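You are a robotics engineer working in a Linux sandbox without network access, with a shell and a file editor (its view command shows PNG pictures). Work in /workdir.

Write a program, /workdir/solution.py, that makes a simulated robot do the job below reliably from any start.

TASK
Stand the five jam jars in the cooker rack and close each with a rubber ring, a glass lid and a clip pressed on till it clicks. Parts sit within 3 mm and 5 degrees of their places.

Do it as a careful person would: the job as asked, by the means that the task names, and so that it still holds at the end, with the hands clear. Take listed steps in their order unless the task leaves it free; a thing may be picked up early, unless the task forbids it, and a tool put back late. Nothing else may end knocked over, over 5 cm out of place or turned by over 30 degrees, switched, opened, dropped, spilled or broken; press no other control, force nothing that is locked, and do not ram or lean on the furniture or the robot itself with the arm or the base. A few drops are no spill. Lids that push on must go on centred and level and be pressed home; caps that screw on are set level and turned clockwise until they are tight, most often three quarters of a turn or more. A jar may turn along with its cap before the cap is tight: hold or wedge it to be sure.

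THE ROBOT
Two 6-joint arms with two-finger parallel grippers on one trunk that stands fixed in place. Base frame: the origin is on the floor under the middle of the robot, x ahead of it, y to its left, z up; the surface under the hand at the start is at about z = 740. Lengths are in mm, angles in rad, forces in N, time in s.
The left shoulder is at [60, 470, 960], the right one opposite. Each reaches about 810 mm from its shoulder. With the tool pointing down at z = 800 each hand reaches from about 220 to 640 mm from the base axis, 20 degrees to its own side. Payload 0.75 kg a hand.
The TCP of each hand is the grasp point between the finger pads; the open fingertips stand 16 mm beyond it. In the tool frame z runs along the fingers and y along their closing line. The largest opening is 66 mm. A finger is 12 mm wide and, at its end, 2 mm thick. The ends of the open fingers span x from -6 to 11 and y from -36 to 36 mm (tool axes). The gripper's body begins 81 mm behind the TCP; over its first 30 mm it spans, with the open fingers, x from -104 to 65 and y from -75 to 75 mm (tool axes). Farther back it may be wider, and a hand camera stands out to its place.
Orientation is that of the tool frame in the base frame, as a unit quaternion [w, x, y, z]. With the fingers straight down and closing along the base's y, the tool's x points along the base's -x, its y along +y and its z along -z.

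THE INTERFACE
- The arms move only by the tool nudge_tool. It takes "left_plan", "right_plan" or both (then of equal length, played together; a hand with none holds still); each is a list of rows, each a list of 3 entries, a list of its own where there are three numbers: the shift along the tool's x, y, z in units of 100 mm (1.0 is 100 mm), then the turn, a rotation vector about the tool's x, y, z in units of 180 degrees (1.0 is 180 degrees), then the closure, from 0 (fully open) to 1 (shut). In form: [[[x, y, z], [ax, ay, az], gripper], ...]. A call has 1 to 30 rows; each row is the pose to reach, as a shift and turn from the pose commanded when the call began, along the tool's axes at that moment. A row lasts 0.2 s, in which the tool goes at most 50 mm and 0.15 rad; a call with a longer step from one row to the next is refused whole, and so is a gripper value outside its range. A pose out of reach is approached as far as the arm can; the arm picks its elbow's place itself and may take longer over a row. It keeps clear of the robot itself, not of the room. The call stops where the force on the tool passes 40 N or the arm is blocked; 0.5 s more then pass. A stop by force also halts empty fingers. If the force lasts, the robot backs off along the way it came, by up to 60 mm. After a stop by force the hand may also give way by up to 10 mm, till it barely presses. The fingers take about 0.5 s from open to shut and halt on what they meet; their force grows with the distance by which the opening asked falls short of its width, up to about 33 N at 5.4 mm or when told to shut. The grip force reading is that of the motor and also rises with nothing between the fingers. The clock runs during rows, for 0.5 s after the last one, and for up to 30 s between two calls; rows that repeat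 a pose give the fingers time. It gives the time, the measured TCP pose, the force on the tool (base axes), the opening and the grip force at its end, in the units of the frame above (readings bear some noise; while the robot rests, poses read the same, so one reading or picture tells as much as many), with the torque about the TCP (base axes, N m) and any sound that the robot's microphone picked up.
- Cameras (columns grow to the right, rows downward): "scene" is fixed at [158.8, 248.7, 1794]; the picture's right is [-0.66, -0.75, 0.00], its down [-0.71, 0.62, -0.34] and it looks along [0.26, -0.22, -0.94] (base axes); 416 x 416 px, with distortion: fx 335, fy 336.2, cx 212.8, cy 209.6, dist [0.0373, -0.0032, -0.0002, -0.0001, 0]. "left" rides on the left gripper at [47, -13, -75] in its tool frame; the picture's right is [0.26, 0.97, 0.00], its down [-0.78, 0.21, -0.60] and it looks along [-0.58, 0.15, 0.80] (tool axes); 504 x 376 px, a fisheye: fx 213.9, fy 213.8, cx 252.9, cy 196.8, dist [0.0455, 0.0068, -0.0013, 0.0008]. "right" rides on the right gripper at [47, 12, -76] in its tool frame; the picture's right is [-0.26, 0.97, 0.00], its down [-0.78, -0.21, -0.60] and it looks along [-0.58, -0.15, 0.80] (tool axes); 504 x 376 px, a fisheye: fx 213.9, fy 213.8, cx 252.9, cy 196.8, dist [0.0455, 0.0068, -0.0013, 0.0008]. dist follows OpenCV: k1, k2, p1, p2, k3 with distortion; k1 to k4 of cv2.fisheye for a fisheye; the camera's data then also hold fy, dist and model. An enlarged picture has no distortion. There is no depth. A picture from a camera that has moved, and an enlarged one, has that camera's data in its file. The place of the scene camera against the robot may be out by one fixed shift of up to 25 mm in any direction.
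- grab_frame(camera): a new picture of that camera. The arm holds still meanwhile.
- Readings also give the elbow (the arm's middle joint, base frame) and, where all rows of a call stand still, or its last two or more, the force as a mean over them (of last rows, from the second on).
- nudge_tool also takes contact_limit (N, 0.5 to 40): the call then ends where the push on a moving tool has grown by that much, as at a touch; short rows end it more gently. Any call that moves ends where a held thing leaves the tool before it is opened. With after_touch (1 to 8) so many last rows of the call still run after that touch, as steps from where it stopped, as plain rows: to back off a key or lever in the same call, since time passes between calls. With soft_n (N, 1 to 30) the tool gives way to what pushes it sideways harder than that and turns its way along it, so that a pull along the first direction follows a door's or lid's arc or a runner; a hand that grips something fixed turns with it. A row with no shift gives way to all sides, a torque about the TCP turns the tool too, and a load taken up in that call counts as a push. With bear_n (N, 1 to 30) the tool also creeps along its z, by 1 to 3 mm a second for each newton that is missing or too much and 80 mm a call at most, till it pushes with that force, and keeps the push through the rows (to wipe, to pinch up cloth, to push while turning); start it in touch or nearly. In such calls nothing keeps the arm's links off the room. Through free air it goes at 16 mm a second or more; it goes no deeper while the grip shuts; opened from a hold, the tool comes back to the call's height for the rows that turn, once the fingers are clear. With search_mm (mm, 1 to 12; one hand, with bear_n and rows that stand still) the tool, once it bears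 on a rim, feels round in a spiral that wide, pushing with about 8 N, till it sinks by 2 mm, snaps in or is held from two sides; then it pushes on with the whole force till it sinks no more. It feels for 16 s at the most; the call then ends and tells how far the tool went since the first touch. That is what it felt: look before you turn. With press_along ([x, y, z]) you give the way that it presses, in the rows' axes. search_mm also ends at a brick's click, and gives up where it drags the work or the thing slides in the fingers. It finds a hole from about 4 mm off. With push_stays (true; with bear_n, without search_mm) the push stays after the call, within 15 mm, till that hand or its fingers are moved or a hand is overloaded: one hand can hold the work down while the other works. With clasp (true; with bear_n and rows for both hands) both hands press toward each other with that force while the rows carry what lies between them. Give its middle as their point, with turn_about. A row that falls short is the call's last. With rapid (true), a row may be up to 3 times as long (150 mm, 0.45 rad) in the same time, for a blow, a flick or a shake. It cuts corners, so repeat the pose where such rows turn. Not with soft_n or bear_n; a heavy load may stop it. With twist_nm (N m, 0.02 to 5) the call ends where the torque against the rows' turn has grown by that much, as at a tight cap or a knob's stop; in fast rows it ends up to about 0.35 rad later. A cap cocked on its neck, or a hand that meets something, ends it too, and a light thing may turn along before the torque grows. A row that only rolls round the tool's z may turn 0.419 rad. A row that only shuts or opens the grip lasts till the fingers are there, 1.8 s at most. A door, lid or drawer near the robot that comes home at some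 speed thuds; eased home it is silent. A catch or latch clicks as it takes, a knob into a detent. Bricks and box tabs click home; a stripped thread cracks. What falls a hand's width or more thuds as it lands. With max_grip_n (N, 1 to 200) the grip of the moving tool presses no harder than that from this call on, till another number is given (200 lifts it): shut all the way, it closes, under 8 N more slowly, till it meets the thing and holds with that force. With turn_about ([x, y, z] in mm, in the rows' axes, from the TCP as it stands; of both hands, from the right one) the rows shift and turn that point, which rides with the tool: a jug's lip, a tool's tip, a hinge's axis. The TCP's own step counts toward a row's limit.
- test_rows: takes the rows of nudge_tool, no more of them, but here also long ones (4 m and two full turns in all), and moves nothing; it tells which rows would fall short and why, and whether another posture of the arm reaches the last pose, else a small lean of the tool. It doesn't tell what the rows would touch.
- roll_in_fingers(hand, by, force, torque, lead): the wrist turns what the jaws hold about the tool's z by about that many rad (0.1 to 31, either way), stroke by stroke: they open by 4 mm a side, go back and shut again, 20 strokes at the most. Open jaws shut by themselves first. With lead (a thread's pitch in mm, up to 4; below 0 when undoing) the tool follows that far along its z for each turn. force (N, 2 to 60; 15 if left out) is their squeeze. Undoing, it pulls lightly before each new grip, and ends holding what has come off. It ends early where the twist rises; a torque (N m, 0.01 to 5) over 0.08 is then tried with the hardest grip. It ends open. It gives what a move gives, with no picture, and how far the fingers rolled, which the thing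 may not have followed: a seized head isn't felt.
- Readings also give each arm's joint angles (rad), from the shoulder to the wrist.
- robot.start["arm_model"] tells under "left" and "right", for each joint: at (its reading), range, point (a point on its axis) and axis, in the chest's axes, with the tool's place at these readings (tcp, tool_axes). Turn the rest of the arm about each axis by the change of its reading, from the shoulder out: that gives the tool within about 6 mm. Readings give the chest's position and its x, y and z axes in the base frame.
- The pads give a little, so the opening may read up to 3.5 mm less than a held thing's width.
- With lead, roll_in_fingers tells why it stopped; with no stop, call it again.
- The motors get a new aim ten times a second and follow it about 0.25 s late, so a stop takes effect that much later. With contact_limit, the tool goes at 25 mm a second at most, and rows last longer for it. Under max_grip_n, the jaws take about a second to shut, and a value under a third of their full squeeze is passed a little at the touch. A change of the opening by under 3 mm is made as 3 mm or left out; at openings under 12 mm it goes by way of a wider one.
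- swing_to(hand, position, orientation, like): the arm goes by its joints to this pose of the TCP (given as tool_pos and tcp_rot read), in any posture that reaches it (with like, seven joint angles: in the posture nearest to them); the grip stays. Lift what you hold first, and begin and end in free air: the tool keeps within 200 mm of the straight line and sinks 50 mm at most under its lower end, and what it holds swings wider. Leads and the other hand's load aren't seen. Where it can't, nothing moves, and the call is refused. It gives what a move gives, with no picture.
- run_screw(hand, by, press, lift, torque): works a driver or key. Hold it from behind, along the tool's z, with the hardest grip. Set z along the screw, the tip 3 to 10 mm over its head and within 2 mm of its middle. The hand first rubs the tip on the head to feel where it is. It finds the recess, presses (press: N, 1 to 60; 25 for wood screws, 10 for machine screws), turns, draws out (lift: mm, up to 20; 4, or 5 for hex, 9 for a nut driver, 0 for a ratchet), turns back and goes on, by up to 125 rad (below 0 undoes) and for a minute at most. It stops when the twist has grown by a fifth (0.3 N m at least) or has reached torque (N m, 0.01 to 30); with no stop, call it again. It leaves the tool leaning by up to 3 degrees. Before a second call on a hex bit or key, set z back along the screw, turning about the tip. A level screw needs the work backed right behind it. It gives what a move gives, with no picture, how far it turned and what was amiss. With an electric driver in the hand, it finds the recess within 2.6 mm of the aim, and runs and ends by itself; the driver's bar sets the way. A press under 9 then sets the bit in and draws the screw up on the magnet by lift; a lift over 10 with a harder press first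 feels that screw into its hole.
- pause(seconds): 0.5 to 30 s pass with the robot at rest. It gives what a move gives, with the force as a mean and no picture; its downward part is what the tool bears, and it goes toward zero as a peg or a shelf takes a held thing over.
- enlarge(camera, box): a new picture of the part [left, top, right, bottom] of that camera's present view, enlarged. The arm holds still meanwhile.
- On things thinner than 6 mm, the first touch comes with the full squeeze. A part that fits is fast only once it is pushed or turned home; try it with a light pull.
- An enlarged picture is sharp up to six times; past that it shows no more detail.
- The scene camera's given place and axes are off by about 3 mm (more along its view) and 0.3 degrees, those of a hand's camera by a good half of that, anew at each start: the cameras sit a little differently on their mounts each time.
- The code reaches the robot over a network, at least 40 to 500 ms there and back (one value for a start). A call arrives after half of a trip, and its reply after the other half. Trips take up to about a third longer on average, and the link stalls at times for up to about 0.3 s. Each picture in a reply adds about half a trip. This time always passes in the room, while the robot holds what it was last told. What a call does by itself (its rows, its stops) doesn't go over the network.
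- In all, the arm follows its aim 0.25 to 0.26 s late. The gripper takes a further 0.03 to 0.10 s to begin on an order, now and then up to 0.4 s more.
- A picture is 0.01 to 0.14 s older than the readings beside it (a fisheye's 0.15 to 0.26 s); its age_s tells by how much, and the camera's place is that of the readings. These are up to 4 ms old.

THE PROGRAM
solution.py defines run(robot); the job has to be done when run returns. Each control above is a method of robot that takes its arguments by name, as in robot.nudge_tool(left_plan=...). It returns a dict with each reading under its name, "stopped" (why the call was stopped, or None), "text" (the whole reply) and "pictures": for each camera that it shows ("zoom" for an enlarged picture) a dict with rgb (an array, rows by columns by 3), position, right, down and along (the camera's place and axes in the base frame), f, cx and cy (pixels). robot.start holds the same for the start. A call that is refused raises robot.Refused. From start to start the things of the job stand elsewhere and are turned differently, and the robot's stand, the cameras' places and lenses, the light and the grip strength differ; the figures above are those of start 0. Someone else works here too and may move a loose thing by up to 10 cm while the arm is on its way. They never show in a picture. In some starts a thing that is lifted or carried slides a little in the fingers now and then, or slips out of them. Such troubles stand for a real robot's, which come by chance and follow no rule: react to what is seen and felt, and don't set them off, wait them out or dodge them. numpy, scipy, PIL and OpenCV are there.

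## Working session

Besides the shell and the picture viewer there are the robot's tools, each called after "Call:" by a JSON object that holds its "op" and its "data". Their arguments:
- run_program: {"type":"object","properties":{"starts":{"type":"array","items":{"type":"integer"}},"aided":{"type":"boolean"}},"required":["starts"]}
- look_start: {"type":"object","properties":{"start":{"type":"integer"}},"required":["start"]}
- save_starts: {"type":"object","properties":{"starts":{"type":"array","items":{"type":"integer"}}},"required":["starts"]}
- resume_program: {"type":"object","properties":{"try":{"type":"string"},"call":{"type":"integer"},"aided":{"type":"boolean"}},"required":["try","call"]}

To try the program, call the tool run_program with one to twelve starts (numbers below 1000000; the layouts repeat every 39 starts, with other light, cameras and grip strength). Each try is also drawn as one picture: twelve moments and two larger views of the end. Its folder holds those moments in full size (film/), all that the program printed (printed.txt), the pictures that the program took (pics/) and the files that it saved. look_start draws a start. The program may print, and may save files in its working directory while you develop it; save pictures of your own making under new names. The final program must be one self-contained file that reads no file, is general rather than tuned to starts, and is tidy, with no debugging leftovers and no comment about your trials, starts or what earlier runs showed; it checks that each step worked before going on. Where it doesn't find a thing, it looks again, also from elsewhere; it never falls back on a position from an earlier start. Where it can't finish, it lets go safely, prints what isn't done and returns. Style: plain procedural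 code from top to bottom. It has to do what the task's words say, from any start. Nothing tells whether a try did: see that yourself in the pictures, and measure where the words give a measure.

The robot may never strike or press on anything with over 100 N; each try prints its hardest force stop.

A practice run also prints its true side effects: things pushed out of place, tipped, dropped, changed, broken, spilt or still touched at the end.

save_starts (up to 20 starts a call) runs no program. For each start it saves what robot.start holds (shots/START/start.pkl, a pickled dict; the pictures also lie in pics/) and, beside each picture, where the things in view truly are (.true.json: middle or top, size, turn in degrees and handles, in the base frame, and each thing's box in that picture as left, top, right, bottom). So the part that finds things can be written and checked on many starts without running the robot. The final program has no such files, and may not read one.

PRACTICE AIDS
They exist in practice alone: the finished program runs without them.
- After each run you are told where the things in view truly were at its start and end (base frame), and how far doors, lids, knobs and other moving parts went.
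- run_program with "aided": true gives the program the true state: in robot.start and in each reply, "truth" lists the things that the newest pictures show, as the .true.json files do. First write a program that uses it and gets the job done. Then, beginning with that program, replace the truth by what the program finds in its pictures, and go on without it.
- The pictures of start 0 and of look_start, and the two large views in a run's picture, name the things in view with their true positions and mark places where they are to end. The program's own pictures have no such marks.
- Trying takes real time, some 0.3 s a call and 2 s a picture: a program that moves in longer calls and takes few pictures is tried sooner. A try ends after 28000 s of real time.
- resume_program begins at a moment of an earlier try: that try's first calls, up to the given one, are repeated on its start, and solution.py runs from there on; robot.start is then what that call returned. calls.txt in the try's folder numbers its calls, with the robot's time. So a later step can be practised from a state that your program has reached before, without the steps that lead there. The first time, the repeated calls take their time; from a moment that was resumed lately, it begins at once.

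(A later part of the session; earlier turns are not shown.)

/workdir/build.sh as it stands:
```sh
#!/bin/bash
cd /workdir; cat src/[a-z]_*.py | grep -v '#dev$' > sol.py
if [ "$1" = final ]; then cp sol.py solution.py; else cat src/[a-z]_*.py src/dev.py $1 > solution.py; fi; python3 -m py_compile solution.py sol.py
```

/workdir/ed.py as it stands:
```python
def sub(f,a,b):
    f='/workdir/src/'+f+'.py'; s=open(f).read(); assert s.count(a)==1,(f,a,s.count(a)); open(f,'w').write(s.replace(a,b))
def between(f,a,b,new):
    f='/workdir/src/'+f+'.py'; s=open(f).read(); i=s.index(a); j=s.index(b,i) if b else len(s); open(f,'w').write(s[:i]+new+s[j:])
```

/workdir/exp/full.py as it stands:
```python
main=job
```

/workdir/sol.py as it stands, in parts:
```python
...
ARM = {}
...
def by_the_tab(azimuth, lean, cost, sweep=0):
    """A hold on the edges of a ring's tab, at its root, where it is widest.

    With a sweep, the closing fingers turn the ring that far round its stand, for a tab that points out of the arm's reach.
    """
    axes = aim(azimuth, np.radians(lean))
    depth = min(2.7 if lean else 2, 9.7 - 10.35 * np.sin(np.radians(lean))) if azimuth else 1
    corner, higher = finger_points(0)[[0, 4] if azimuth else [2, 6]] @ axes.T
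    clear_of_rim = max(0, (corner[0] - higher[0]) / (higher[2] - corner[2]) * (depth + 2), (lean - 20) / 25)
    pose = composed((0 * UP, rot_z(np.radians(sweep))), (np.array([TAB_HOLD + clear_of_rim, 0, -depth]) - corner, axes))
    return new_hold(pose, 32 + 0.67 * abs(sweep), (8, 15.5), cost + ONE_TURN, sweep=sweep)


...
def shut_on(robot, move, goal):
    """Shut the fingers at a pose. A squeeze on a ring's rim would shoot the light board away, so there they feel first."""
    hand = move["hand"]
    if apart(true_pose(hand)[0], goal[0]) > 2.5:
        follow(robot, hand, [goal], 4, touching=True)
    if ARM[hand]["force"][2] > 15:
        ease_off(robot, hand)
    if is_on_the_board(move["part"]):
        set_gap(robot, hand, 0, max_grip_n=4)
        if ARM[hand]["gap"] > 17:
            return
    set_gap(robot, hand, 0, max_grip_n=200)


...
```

```bash
cd /workdir && python3 - <<'E'
import glob,re
rows=[]
for d in sorted(glob.glob('runs/05[0-9]_start*')):
    try: L=open(d+'/out.txt').read().split('\n')
    except: continue
    for i,l in enumerate(L):
        m=re.match(r'\[(\d+)\] gentle ([\d.]+)',l)
        if m:
            g=re.match(r'\[\d+\] grip ring ([\d.]+) (.*)',L[i+1]) or re.match(r'\[\d+\] grip ring ([\d.]+) (.*)',L[i+2])
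            mv=([x for x in L[:i] if ' MOVE ' in x] or [''])[-1]
            nxt=' '.join(x for x in L[i:i+25] if 'BOARD' in x)
            rows.append((float(m[2]),float(g[1]) if g else -1,d[5:],m[1],mv.split()[3:6],g[2] if g else '',nxt))
print(len(rows))
import numpy as np
a=np.array([r[:2] for r in rows]); print(np.histogram(a[:,0],[0,8,10,11,12,12.5,13,13.5,14,14.5,15,16,17,30,66]))
for r in sorted(rows):
    if r[0]>13.95 or r[1]<9: print(*r)
E
```

```text
568
(array([ 84,   4,   7,  22,  44,  66, 137,  29,   1,   0,   2,   0,  17,
       155]), array([ 0. ,  8. , 10. , 11. , 12. , 12.5, 13. , 13.5, 14. , 14.5, 15. ,
       16. , 17. , 30. , 66. ]))
0.0 -1 052_start179 610 ['right', '43', '66']  
0.0 0.0 050_start315 1073 ['right', '13', '27'] miss [-1.4 -0.9 -1.6] F [-8.9 -3.2  1.2] 13.21 
0.0 0.0 050_start315 539 ['left', '13', '27'] miss [-2.  -4.5  0. ] F [ 1.  -2.7  3.4] 10.96 
0.0 0.0 050_start315 870 ['left', '13', '27'] miss [ 0.3  0.8 -1.8] F [-0.9  1.   0.8] 13.2 [917] BOARD MOVED
0.0 0.0 050_start321 1119 ['left', '13', '27'] miss [-0.9  0.8 -3. ] F [-1.9  3.3  1.1] 12.74 
0.0 0.0 050_start321 280 ['right', '13', '27'] miss [ 0.1  0.3 -1. ] F [-4.  -0.7  1.1] 12.91 [330] BOARD MOVED
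0.0 0.0 050_start321 457 ['right', '13', '27'] miss [0.4 0.2 0.8] F [0.9 0.7 1.6] 13.01 [476] BOARD MOVED
0.0 0.0 050_start321 563 ['right', '21', '29'] miss [ 0.9  0.9 -0.1] F [-6.6 -4.5  1.4] 13.32 
0.0 0.0 050_start321 618 ['right', '20', '17'] miss [-0.3 -0.9 -3.3] F [-0.5  0.1  0.8] 12.22 
0.0 0.0 050_start59 1132 ['left', '20', '17'] miss [-0.   0.3 -1.7] F [-0.4  0.5  0.9] 12.37 
0.0 0.0 050_start59 656 ['right', '13', '27'] miss [0.7 0.3 0.7] F [ 1.5  2.2 -1.8] 13.03 
0.0 0.0 050_start59 732 ['left', '13', '27'] miss [-3.5  0.3 -2.6] F [-0.8  0.4 -0.2] 11.6 
0.0 0.0 050_start60 389 ['right', '13', '27'] miss [0.7 1.4 0.1] F [1.3 0.2 0.3] 13.22 [408] BOARD MOVED
0.0 0.0 050_start60 484 ['right', '13', '27'] miss [-0.9  0.7 -2.3] F [-3.3 -1.6  1.7] 12.68 [534] BOARD MOVED
0.0 0.0 050_start60 515 ['right', '21', '29'] miss [ 1.  -0.3  0.7] F [-2.5 -2.   1. ] 13.24 [534] BOARD MOVED
0.0 0.0 050_start60 846 ['right', '21', '29'] miss [-2.   0.4 -1.1] F [ 2.   1.6 -1.6] 12.01 
0.0 0.0 050_start62 503 ['right', '13', '27'] miss [2.6 2.4 1.7] F [-2.3 -0.7  1.6] 13.49 [555] BOARD MOVED
0.0 0.0 050_start62 712 ['left', '13', '27'] miss [-1.6 -0.6 -1.9] F [-0.5  0.6  1.1] 12.16 
0.0 0.0 051_start62 179 [] miss [ 0.9  2.  -0.1] F [-0.6 -0.1  0.9] 13.18 
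0.0 0.0 052_start101 475 ['right', '43', '32'] miss [1.9 1.5 1.1] F [-1.9 -1.6  1.4] 13.75 [494] BOARD MOVED
0.0 0.0 052_start140 480 ['right', '43', '32'] miss [0.1 0.9 0.9] F [ 1.9  1.8 -0.3] 12.94 [499] BOARD MOVED
0.0 0.0 053_start41 148 [] miss [0.6 1.1 0.1] F [-1.6 -0.9  0.8] 13.27 
0.0 0.0 053_start41 204 [] miss [1.9 0.9 1.2] F [-1.1 -0.6  1.6] 13.7 
0.0 0.0 053_start41 327 [] miss [0.7 1.3 0.1] F [-1.  -0.6  0.3] 12.78 
0.0 0.0 053_start61 398 [] miss [0.3 0.6 0.2] F [-1.  -0.5 -0.5] 12.86 
0.0 0.0 053_start61 467 [] miss [0.3 1.5 0.2] F [-1.6 -1.3  1.7] 12.97 
0.0 0.0 053_start63 148 [] miss [1.1 2.9 0.5] F [-0.   0.6  0.7] 12.7 
0.0 0.0 053_start63 257 [] miss [1.1 1.7 0.4] F [-0.8 -0.7  1.3] 13.17 
0.0 0.0 053_start66 206 [] miss [2.2 3.8 1. ] F [-1.1 -0.1  1.1] 12.56 
0.0 0.0 053_start66 222 [] miss [0.6 0.8 0.7] F [-2.6  0.4  1.5] 13.08 
0.0 0.0 053_start66 284 [] miss [ 0.8  0.5 -0.8] F [-2.4 -1.2  1.8] 13.22 
0.0 0.0 053_start66 387 [] miss [-1.   0.2 -0.8] F [-1.7 -0.1  0. ] 12.74 
0.3 0.3 050_start59 291 ['right', '13', '27'] miss [ 2.1 -0.2  1.2] F [-2.8 -0.2  1.3] 13.72 [351] BOARD MOVED
0.7 0.7 050_start60 633 ['right', '13', '27'] miss [-0.5  1.  -2.2] F [-0.7 -0.2  1.3] 12.71 [652] BOARD MOVED [746] BOARD MOVED
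0.8 0.8 050_start315 293 ['right', '13', '27'] miss [-0.   1.8 -0.5] F [-1.   0.1  1.3] 13.0 [312] BOARD MOVED
0.8 0.8 050_start62 473 ['left', '13', '27'] miss [-1.1 -2.7 -0.9] F [ 0.6 -2.5  1.5] 11.74 
1.2 1.2 050_start324 565 ['right', '13', '27'] miss [ 0.5 -2.4 -2.1] F [-0.7 -0.9  0.7] 13.35 [584] BOARD MOVED [678] BOARD MOVED
1.5 -1 052_start51 694 ['left', '20', '17']  
1.6 -1 052_start101 144 ['left', '43', '17']  
1.6 -1 052_start47 836 ['left', '48', '17']  
1.8 -1 052_start101 970 ['right', '20', '17']  
1.8 -1 052_start140 987 ['left', '20', '17']  
1.8 -1 052_start47 704 ['left', '20', '17']  
1.9 -1 052_start179 144 ['left', '43', '17']  
1.9 -1 052_start179 756 ['right', '20', '17']  
1.9 -1 052_start179 819 ['left', '20', '17']  
1.9 -1 052_start179 941 ['left', '20', '17']  
1.9 -1 052_start45 730 ['left', '8', '17']  
1.9 -1 052_start45 795 ['left', '20', '17']  
2.0 -1 052_start140 144 ['left', '43', '17']  
2.0 0.8 050_start62 444 ['left', '13', '27'] miss [-1.7 -3.2  0.1] F [ 0.  -0.7  2.7] 11.44 
2.1 -1 052_start101 1035 ['left', '20', '17']  
2.1 -1 052_start101 844 ['left', '20', '17']  
2.2 -1 052_start140 852 ['left', '20', '17']  
2.2 -1 052_start140 923 ['left', '20', '17']  
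2.2 -1 052_start179 879 ['left', '20', '17']  
2.2 -1 052_start47 574 ['left', '20', '17']  
2.2 -1 052_start47 644 ['left', '20', '17']  
2.2 -1 052_start47 771 ['left', '20', '17']  
2.2 -1 052_start48 145 ['left', '43', '17']  
2.2 -1 052_start51 796 ['left', '43', '17']  
2.3 -1 052_start140 1050 ['left', '20', '17']  
2.4 -1 052_start45 664 ['left', '20', '17']  
2.6 -1 052_start101 909 ['left', '20', '17']  
3.2 0.0 050_start321 311 ['right', '13', '27'] miss [1.8 1.5 1.4] F [0.9 0.8 0.1] 13.82 [330] BOARD MOVED
5.0 4.2 050_start315 1117 ['left', '32', '17'] miss [ 1.8 -1.5  1.8] F [-2.8 -0.5  3.2] 4.2 
5.0 4.2 050_start315 761 ['left', '32', '17'] miss [ 1.  -0.8  2.5] F [-1.1  1.6  1.3] 4.2 
5.0 4.3 050_start59 941 ['left', '32', '17'] miss [ 2.2 -2.6  2.5] F [-1.7  2.3  4.3] 4.3 
5.1 5.1 050_start315 705 ['right', '32', '17'] miss [1.8 0.6 2.4] F [0.3 0.1 3.4] 5.1 
5.3 4.3 050_start59 1190 ['right', '20', '17'] miss [2.8 1.8 3.3] F [-5.4 -4.5  4. ] 13.33 
5.3 4.3 050_start59 829 ['left', '20', '17'] miss [ 0.9 -0.7  2.1] F [-1.3  1.1  4.6] 4.3 
5.5 4.5 050_start321 693 ['right', '8', '17'] miss [1.7 0.1 2.1] F [-3.5 -1.1  5.6] 4.5 
5.6 4.8 050_start62 782 ['right', '32', '17'] miss [1.8 0.8 2.1] F [-2.4 -3.1  5. ] 4.8 
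5.6 4.8 050_start62 880 ['left', '48', '17'] miss [ 1.3 -2.8  3. ] F [-0.8  0.8  1.6] 4.8 
5.7 5.0 052_start48 403 ['left', '20', '17'] miss [ 1.2 -1.7  1.3] F [-2.9  1.9  1.8] 5.0 
5.8 4.3 050_start324 344 ['right', '13', '27'] miss [4.  0.7 5.3] F [-5.5 -0.1  5.8] 14.56 [396] BOARD MOVED
5.8 5.0 050_start60 1076 ['left', '8', '17'] miss [ 1.9  0.9 -0.4] F [-2.2  3.2  2.8] 12.85 
6.1 5.3 052_start42 857 ['left', '8', '17'] miss [ 0.1 -0.9  0.4] F [-2.3  1.4  2.3] 12.87 
6.1 6.1 050_start315 680 ['right', '32', '17'] miss [1.8 0.2 2.3] F [-5.  -0.5  2.8] 13.75 
6.1 6.1 050_start324 377 ['right', '13', '27'] miss [3.2 1.  2.9] F [-3.3  0.1  5. ] 14.12 [396] BOARD MOVED [490] BOARD MOVED
6.7 6.7 050_start60 958 ['left', '32', '17'] miss [ 0.4 -2.2  0.5] F [-1.6  1.8  4. ] 13.62 
6.8 5.6 050_start62 853 ['right', '20', '17'] miss [1.1 0.5 2.2] F [-3.6 -0.8  3.8] 13.25 
7.4 7.4 050_start315 389 ['right', '13', '27'] miss [0.8 0.3 0.6] F [-3.9 -0.5  2.5] 13.19 
7.6 0.0 050_start62 284 ['right', '13', '27'] miss [2.4 0.9 2.5] F [-2.6 -1.   2.5] 13.86 [338] BOARD MOVED
8.0 8.0 050_start62 319 ['right', '13', '27'] miss [1.7 3.4 3.5] F [-5.5 -4.8  2.9] 14.26 [338] BOARD MOVED
8.1 0.0 053_start61 166 [] miss [-0.   1.  -0.2] F [ 0.4  0.3 -0.1] 12.62 
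8.2 8.2 050_start59 323 ['right', '13', '27'] miss [2.  1.5 2.2] F [-6.1 -2.5  2.6] 13.9 [351] BOARD MOVED
9.6 1.6 050_start62 536 ['right', '13', '27'] miss [ 0.3  2.4 -0.2] F [-2.1 -0.9  1.4] 12.42 [555] BOARD MOVED
10.2 1.3 050_start315 476 ['right', '13', '27'] miss [2.7 3.5 3.7] F [-0.3  0.1  2. ] 13.06 
10.8 0.0 050_start60 1048 ['left', '13', '27'] miss [-2.7 -2.2 -1.4] F [-0.8 -0.6  3.3] 11.75 
10.9 0.0 050_start59 912 ['right', '13', '27'] miss [-0.9  0.4 -1.9] F [0.4 0.9 1.5] 12.68 
11.2 -1 050_start321 860 ['left', '13', '27']  
11.6 0.0 050_start59 622 ['left', '13', '27'] miss [-1.3 -3.1 -0.4] F [-0.7  0.1  1.7] 11.66 
11.9 0.0 050_start59 537 ['left', '13', '27'] miss [-0.6 -0.3 -2.1] F [ 0.1 -0.2  1.2] 12.46 
11.9 0.9 050_start324 659 ['right', '13', '27'] miss [-0.3 -1.2 -0.4] F [-2.5 -1.8  1.8] 12.5 [678] BOARD MOVED
12.0 0.0 050_start321 426 ['right', '13', '27'] miss [-0.4  1.2 -0.3] F [-2.1 -1.2  1.8] 12.45 [476] BOARD MOVED
12.0 0.0 050_start62 1096 ['left', '13', '27'] miss [-0.1  0.  -0.9] F [ 1.2 -0.6  2. ] 12.92 
12.0 1.2 050_start321 1064 ['left', '13', '27'] miss [-1.8  2.4 -1.4] F [-1.4  0.2  3.7] 12.4 
12.2 3.5 050_start324 808 ['left', '13', '27'] miss [-3.5 -4.5  0.3] F [ 0.1 -1.1  3.2] 11.7 
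12.2 7.5 050_start324 842 ['right', '13', '27'] miss [-2.6  3.3  0.6] F [-1.4 -0.1  5.5] 11.98 
12.5 0.7 050_start60 727 ['right', '13', '27'] miss [2.2 1.6 1.7] F [-2.2 -0.9  2. ] 13.13 [746] BOARD MOVED
12.5 1.4 050_start324 471 ['right', '13', '27'] miss [1.1 2.4 0.9] F [-2.5 -0.3  2.6] 12.69 [490] BOARD MOVED [584] BOARD MOVED
13.0 0.0 050_start315 1170 ['left', '13', '27'] miss [-0.2  1.8 -1.9] F [-1.2  1.   2.1] 12.3 
13.1 0.0 053_start63 362 [] miss [1.  1.7 0.5] F [-2.2 -1.9  2.1] 13.37 
13.2 0.0 050_start59 996 ['right', '13', '27'] miss [-7.4  3.  -1. ] F [-1.9 -1.8  4. ] 11.0 
13.3 0.0 053_start41 392 [] miss [1.6 2.1 0.2] F [-1.  -0.4  1.4] 13.15 
14.1 4.5 050_start315 733 ['right', '20', '17'] miss [ 1.7 -0.5  2.8] F [-4.7 -2.9 12.1] 4.5 
15.1 0.0 057_start357 375 ['right', '20', '32'] miss [ 0.4 -0.6 -0.4] F [-1.7 -1.1  2.3] 12.48 [394] BOARD MOVED
15.2 4.3 050_start59 567 ['left', '20', '17'] miss [-2.3 -4.1  3.7] F [-5.2  6.1 10.6] 4.3 
18.2 18.2 050_start321 807 ['left', '13', '27'] miss [-0.4  0.6 -1.7] F [-2.1  1.6  2.8] 12.67 
18.2 18.2 050_start321 915 ['left', '0', '32'] miss [-5.8 -2.1  1.9] F [-4.4  3.  12.9] 18.2 
21.0 21.0 050_start315 788 ['left', '0', '32'] miss [0.7 2.5 1.5] F [-5.3  0.8  7.8] 21.0 
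21.6 21.6 050_start315 814 ['left', '0', '32'] miss [-1.4 -2.5  1.6] F [-7.  -0.4 10.6] 21.6 
22.2 22.2 050_start321 833 ['left', '21', '29'] miss [-0.8 -1.1  0.2] F [-2.3  2.   4. ] 12.57 
22.8 22.8 050_start321 943 ['left', '20', '32'] miss [-1.4 -1.4  1.4] F [-5.1  6.3 10.5] 22.8 
22.8 22.8 050_start62 1142 ['left', '0', '32'] miss [ 0.6 -0.6  2. ] F [-3.6  1.2  7.8] 22.8 
23.5 23.5 050_start321 969 ['left', '32', '32'] miss [-0.6 -1.3  1.5] F [-5.2  6.2 10.2] 23.5 
24.0 24.0 050_start62 1016 ['left', '20', '32'] miss [ 0.2 -0.   1.5] F [-2.6  0.2  8.1] 24.0 
24.8 24.8 050_start59 854 ['left', '0', '32'] miss [-1.7 -1.4  1.9] F [-6.6  1.3 11.1] 24.8 
25.1 25.1 052_start42 918 ['left', '0', '32'] miss [0.  0.1 1.9] F [-4.1  1.6  7.1] 25.1 
25.6 25.6 050_start62 935 ['left', '0', '32'] miss [0.1 0.4 1.8] F [-3.7  1.3  9.2] 25.6 
25.8 25.8 050_start321 995 ['left', '0', '32'] miss [-1.1 -1.2  2. ] F [-3.6  3.8  9.4] 25.8 
27.0 27.0 050_start324 1122 ['right', '20', '32'] miss [-0.8  1.   3.2] F [-5.5 -9.   9.1] 12.58 
27.2 27.2 050_start62 908 ['left', '0', '32'] miss [-0.9  0.6  1.4] F [-4.1  1.5 11.8] 27.2 
27.8 27.8 050_start321 888 ['left', '20', '32'] miss [-2.  -0.1  1.3] F [-2.4  3.9 10.5] 27.8 
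29.6 29.6 052_start42 945 ['left', '0', '32'] miss [0.2 0.3 1.8] F [-5.5  1.4  6.7] 29.6 
30.2 30.2 050_start324 1155 ['right', '20', '32'] miss [-0.6 -1.1  4.2] F [-5.1 -7.2 11.5] 13.37 
48.5 -1 050_start60 306 ['left', '57', '66']  
55.1 -1 050_start324 257 ['left', '32', '66']  
55.1 -1 050_start59 147 ['left', '32', '66']  
55.1 -1 052_start101 253 ['left', '20', '66']  
55.1 -1 052_start42 1102 ['right', '43', '66']  
55.1 -1 052_start45 482 ['right', '32', '66']  
55.1 -1 052_start45 537 ['right', '20', '66']  
55.2 -1 050_start60 225 ['left', '20', '66']  
55.2 -1 050_start60 274 ['left', '20', '66']  
55.2 -1 050_start60 331 ['left', '-63', '66']  [408] BOARD MOVED
55.2 -1 050_start62 227 ['left', '20', '66']  
55.2 -1 052_start51 206 ['left', '32', '66']  
55.3 -1 052_start140 271 ['left', '20', '66']  
55.3 -1 052_start47 205 ['left', '32', '66']  
55.3 -1 052_start47 233 ['left', '32', '66']  
55.3 -1 052_start47 521 ['right', '20', '66']  
55.4 -1 050_start315 174 ['left', '32', '66']  
55.4 -1 050_start315 263 ['left', '53', '66']  [312] BOARD MOVED
55.4 -1 050_start324 313 ['left', '43', '66']  
55.4 -1 050_start59 1159 ['left', '20', '66']  
55.4 -1 050_start59 231 ['left', '20', '66']  
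55.4 -1 050_start60 171 ['left', '20', '66']  
55.4 -1 052_start101 225 ['left', '20', '66']  
55.4 -1 052_start101 665 ['left', '32', '66']  
55.4 -1 052_start101 691 ['left', '20', '66']  
55.4 -1 052_start101 746 ['right', '43', '66']  
55.4 -1 052_start101 775 ['right', '32', '66']  
55.4 -1 052_start140 241 ['left', '20', '66']  
55.4 -1 052_start140 757 ['right', '43', '66']  
55.4 -1 052_start140 783 ['right', '32', '66']  
55.4 -1 052_start179 252 ['left', '20', '66']  
55.4 -1 052_start179 582 ['left', '20', '66']  
55.4 -1 052_start179 661 ['right', '43', '66']  
55.4 -1 052_start45 207 ['left', '20', '66']  
55.4 -1 052_start47 176 ['left', '53', '66']  
55.4 -1 052_start47 438 ['left', '32', '66']  
55.4 -1 052_start47 546 ['right', '20', '66']  
55.4 -1 052_start48 200 ['left', '20', '66']  
55.4 -1 052_start48 253 ['left', '20', '66']  
55.4 -1 052_start48 428 ['left', '20', '66']  
55.4 -1 052_start48 449 ['left', '20', '66']  
55.4 -1 052_start51 265 ['left', '43', '66']  
55.4 -1 052_start51 483 ['left', '32', '66']  
55.4 -1 052_start51 513 ['right', '53', '66']  
55.4 -1 052_start51 542 ['right', '32', '66']  
55.4 -1 052_start51 594 ['right', '20', '66']  
55.5 -1 050_start321 144 ['left', '20', '66']  
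55.5 -1 050_start321 171 ['left', '20', '66']  
55.5 -1 050_start321 223 ['left', '20', '66']  
55.5 -1 050_start321 250 ['left', '20', '66']  
55.5 -1 052_start42 1049 ['left', '20', '66']  
55.5 -1 052_start42 1075 ['left', '43', '66']  
55.5 -1 052_start42 175 ['left', '32', '66']  
55.5 -1 052_start42 261 ['left', '53', '66']  
55.5 -1 052_start48 173 ['left', '20', '66']  
55.5 -1 052_start48 281 ['left', '20', '66']  
55.5 -1 052_start48 377 ['left', '20', '66']  
55.5 -1 052_start48 717 ['left', '20', '66']  
55.5 -1 052_start48 744 ['left', '20', '66']  
55.5 -1 052_start48 770 ['left', '32', '66']  
55.5 -1 052_start48 802 ['right', '32', '66']  
55.6 -1 050_start62 144 ['left', '20', '66']  
55.6 -1 050_start62 172 ['left', '20', '66']  
55.6 -1 050_start62 199 ['left', '20', '66']  
55.6 -1 050_start62 254 ['left', '20', '66']  
55.6 -1 052_start101 169 ['left', '20', '66']  
55.6 -1 052_start101 198 ['left', '20', '66']  
55.6 -1 052_start101 280 ['left', '20', '66']  
55.6 -1 052_start101 717 ['right', '43', '66']  
55.6 -1 052_start140 170 ['left', '20', '66']  
55.6 -1 052_start140 200 ['left', '20', '66']  
55.6 -1 052_start140 298 ['left', '20', '66']  
55.6 -1 052_start140 676 ['left', '32', '66']  
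55.6 -1 052_start140 700 ['left', '20', '66']  
55.6 -1 052_start140 728 ['right', '43', '66']  
55.6 -1 052_start179 169 ['left', '20', '66']  
55.6 -1 052_start179 198 ['left', '20', '66']  
55.6 -1 052_start179 224 ['left', '20', '66']  
55.6 -1 052_start179 279 ['left', '20', '66']  
55.6 -1 052_start179 556 ['left', '32', '66']  
55.6 -1 052_start179 633 ['right', '43', '66']  
55.6 -1 052_start179 690 ['right', '32', '66']  
55.6 -1 052_start45 150 ['left', '32', '66']  
55.6 -1 052_start45 280 ['left', '43', '66']  
55.6 -1 052_start45 455 ['left', '20', '66']  
55.6 -1 052_start45 510 ['right', '20', '66']  
55.6 -1 052_start45 564 ['right', '20', '66']  
55.6 -1 052_start47 146 ['right', '20', '66']  
55.6 -1 052_start47 260 ['left', '43', '66']  
55.6 -1 052_start47 467 ['right', '43', '66']  
55.6 -1 052_start48 226 ['left', '20', '66']  
55.6 -1 052_start48 829 ['right', '32', '66']  
55.7 -1 050_start315 144 ['left', '43', '66']  
55.7 -1 050_start315 206 ['left', '20', '66']  
55.7 -1 050_start315 566 ['left', '20', '66']  
55.7 -1 050_start315 626 ['left', '20', '66']  
55.7 -1 050_start324 201 ['right', '32', '66']  
55.7 -1 050_start324 229 ['left', '43', '66']  
55.7 -1 050_start324 285 ['left', '20', '66']  
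55.7 -1 050_start60 144 ['left', '20', '66']  
55.7 -1 050_start60 199 ['left', '20', '66']  
55.7 -1 050_start60 253 ['left', '20', '66']  
55.7 -1 050_start60 355 ['left', '32', '66']  [408] BOARD MOVED
55.7 -1 052_start51 175 ['left', '43', '66']  
55.7 -1 052_start51 237 ['left', '20', '66']  
55.7 -1 052_start51 568 ['right', '32', '66']  
55.8 -1 050_start315 234 ['left', '20', '66']  [312] BOARD MOVED
55.8 -1 050_start321 197 ['left', '20', '66']  
55.8 -1 050_start59 1096 ['left', '20', '66']  
55.8 -1 050_start59 174 ['left', '20', '66']  
55.8 -1 050_start59 200 ['left', '20', '66']  
55.8 -1 050_start59 257 ['left', '20', '66']  
55.8 -1 052_start47 495 ['right', '32', '66']  
55.9 -1 052_start42 144 ['left', '43', '66']  
55.9 -1 052_start42 206 ['left', '20', '66']  
55.9 -1 052_start42 233 ['left', '20', '66']  
55.9 -1 052_start45 180 ['left', '32', '66']  
55.9 -1 052_start45 239 ['left', '20', '66']  
55.9 -1 052_start51 146 ['right', '32', '66']  
61.6 -1 052_start101 1061 ['left', '-40', '66']  
61.7 -1 052_start140 884 ['right', '-40', '66']  
61.7 -1 052_start140 948 ['left', '-40', '66']  
61.7 -1 052_start47 669 ['left', '-40', '66']  
61.7 -1 052_start47 733 ['right', '-40', '66']  
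61.8 -1 052_start179 781 ['right', '-40', '66']  
61.8 -1 052_start45 628 ['left', '-40', '66']  
61.8 -1 052_start45 690 ['left', '-40', '66']  
61.8 -1 052_start45 821 ['left', '-40', '66']  
61.9 -1 052_start101 803 ['left', '-40', '66']  
61.9 -1 052_start101 935 ['left', '-40', '66']  
61.9 -1 052_start101 996 ['right', '-40', '66']  
61.9 -1 052_start140 1012 ['left', '-40', '66']  
61.9 -1 052_start140 813 ['left', '-40', '66']  
61.9 -1 052_start42 1141 ['left', '-40', '66']  
61.9 -1 052_start42 1178 ['left', '-40', '66']  
61.9 -1 052_start47 799 ['left', '-40', '66']  
61.9 -1 052_start47 863 ['left', '-40', '66']  
61.9 -1 052_start48 1161 ['left', '-40', '66']  
61.9 -1 052_start48 858 ['left', '-40', '66']  
61.9 -1 052_start48 898 ['left', '-40', '66']  
61.9 -1 052_start51 659 ['left', '-40', '66']  
61.9 -1 052_start51 826 ['right', '-40', '66']  
62.0 -1 052_start51 621 ['left', '-40', '66']  
62.1 -1 052_start101 873 ['right', '-40', '66']  
62.1 -1 052_start179 720 ['left', '-40', '66']  
62.1 -1 052_start179 844 ['left', '-40', '66']  
62.1 -1 052_start179 904 ['left', '-40', '66']  
62.1 -1 052_start179 968 ['left', '-40', '66']  
62.1 -1 052_start45 591 ['left', '-40', '66']  
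62.1 -1 052_start45 758 ['left', '-40', '66']  
62.1 -1 052_start47 604 ['right', '-40', '66']  
62.2 -1 052_start51 725 ['right', '-40', '66']  
62.2 -1 052_start51 760 ['left', '-40', '66']  
62.3 -1 052_start140 1076 ['left', '-40', '66']  
```

```bash
cd /workdir && python3 - <<'E'
from ed import *
sub('e_plan','(8, 15.5)','(8, 14.5)')
sub('f_job','''        if ARM[hand]["gap"] > 17:
''','''        if ARM[hand]["gap"] >= move["hold"]["widths"][1]:
''')
E
grep -h "grip ring" runs/05[2457]_start*/out.txt | awk '{print $4}' | sort -n | awk '$1>13' | uniq -c | tr '\n' ' '; ./build.sh exp/full.py
```

```text
      1 25.1       1 29.6 
```

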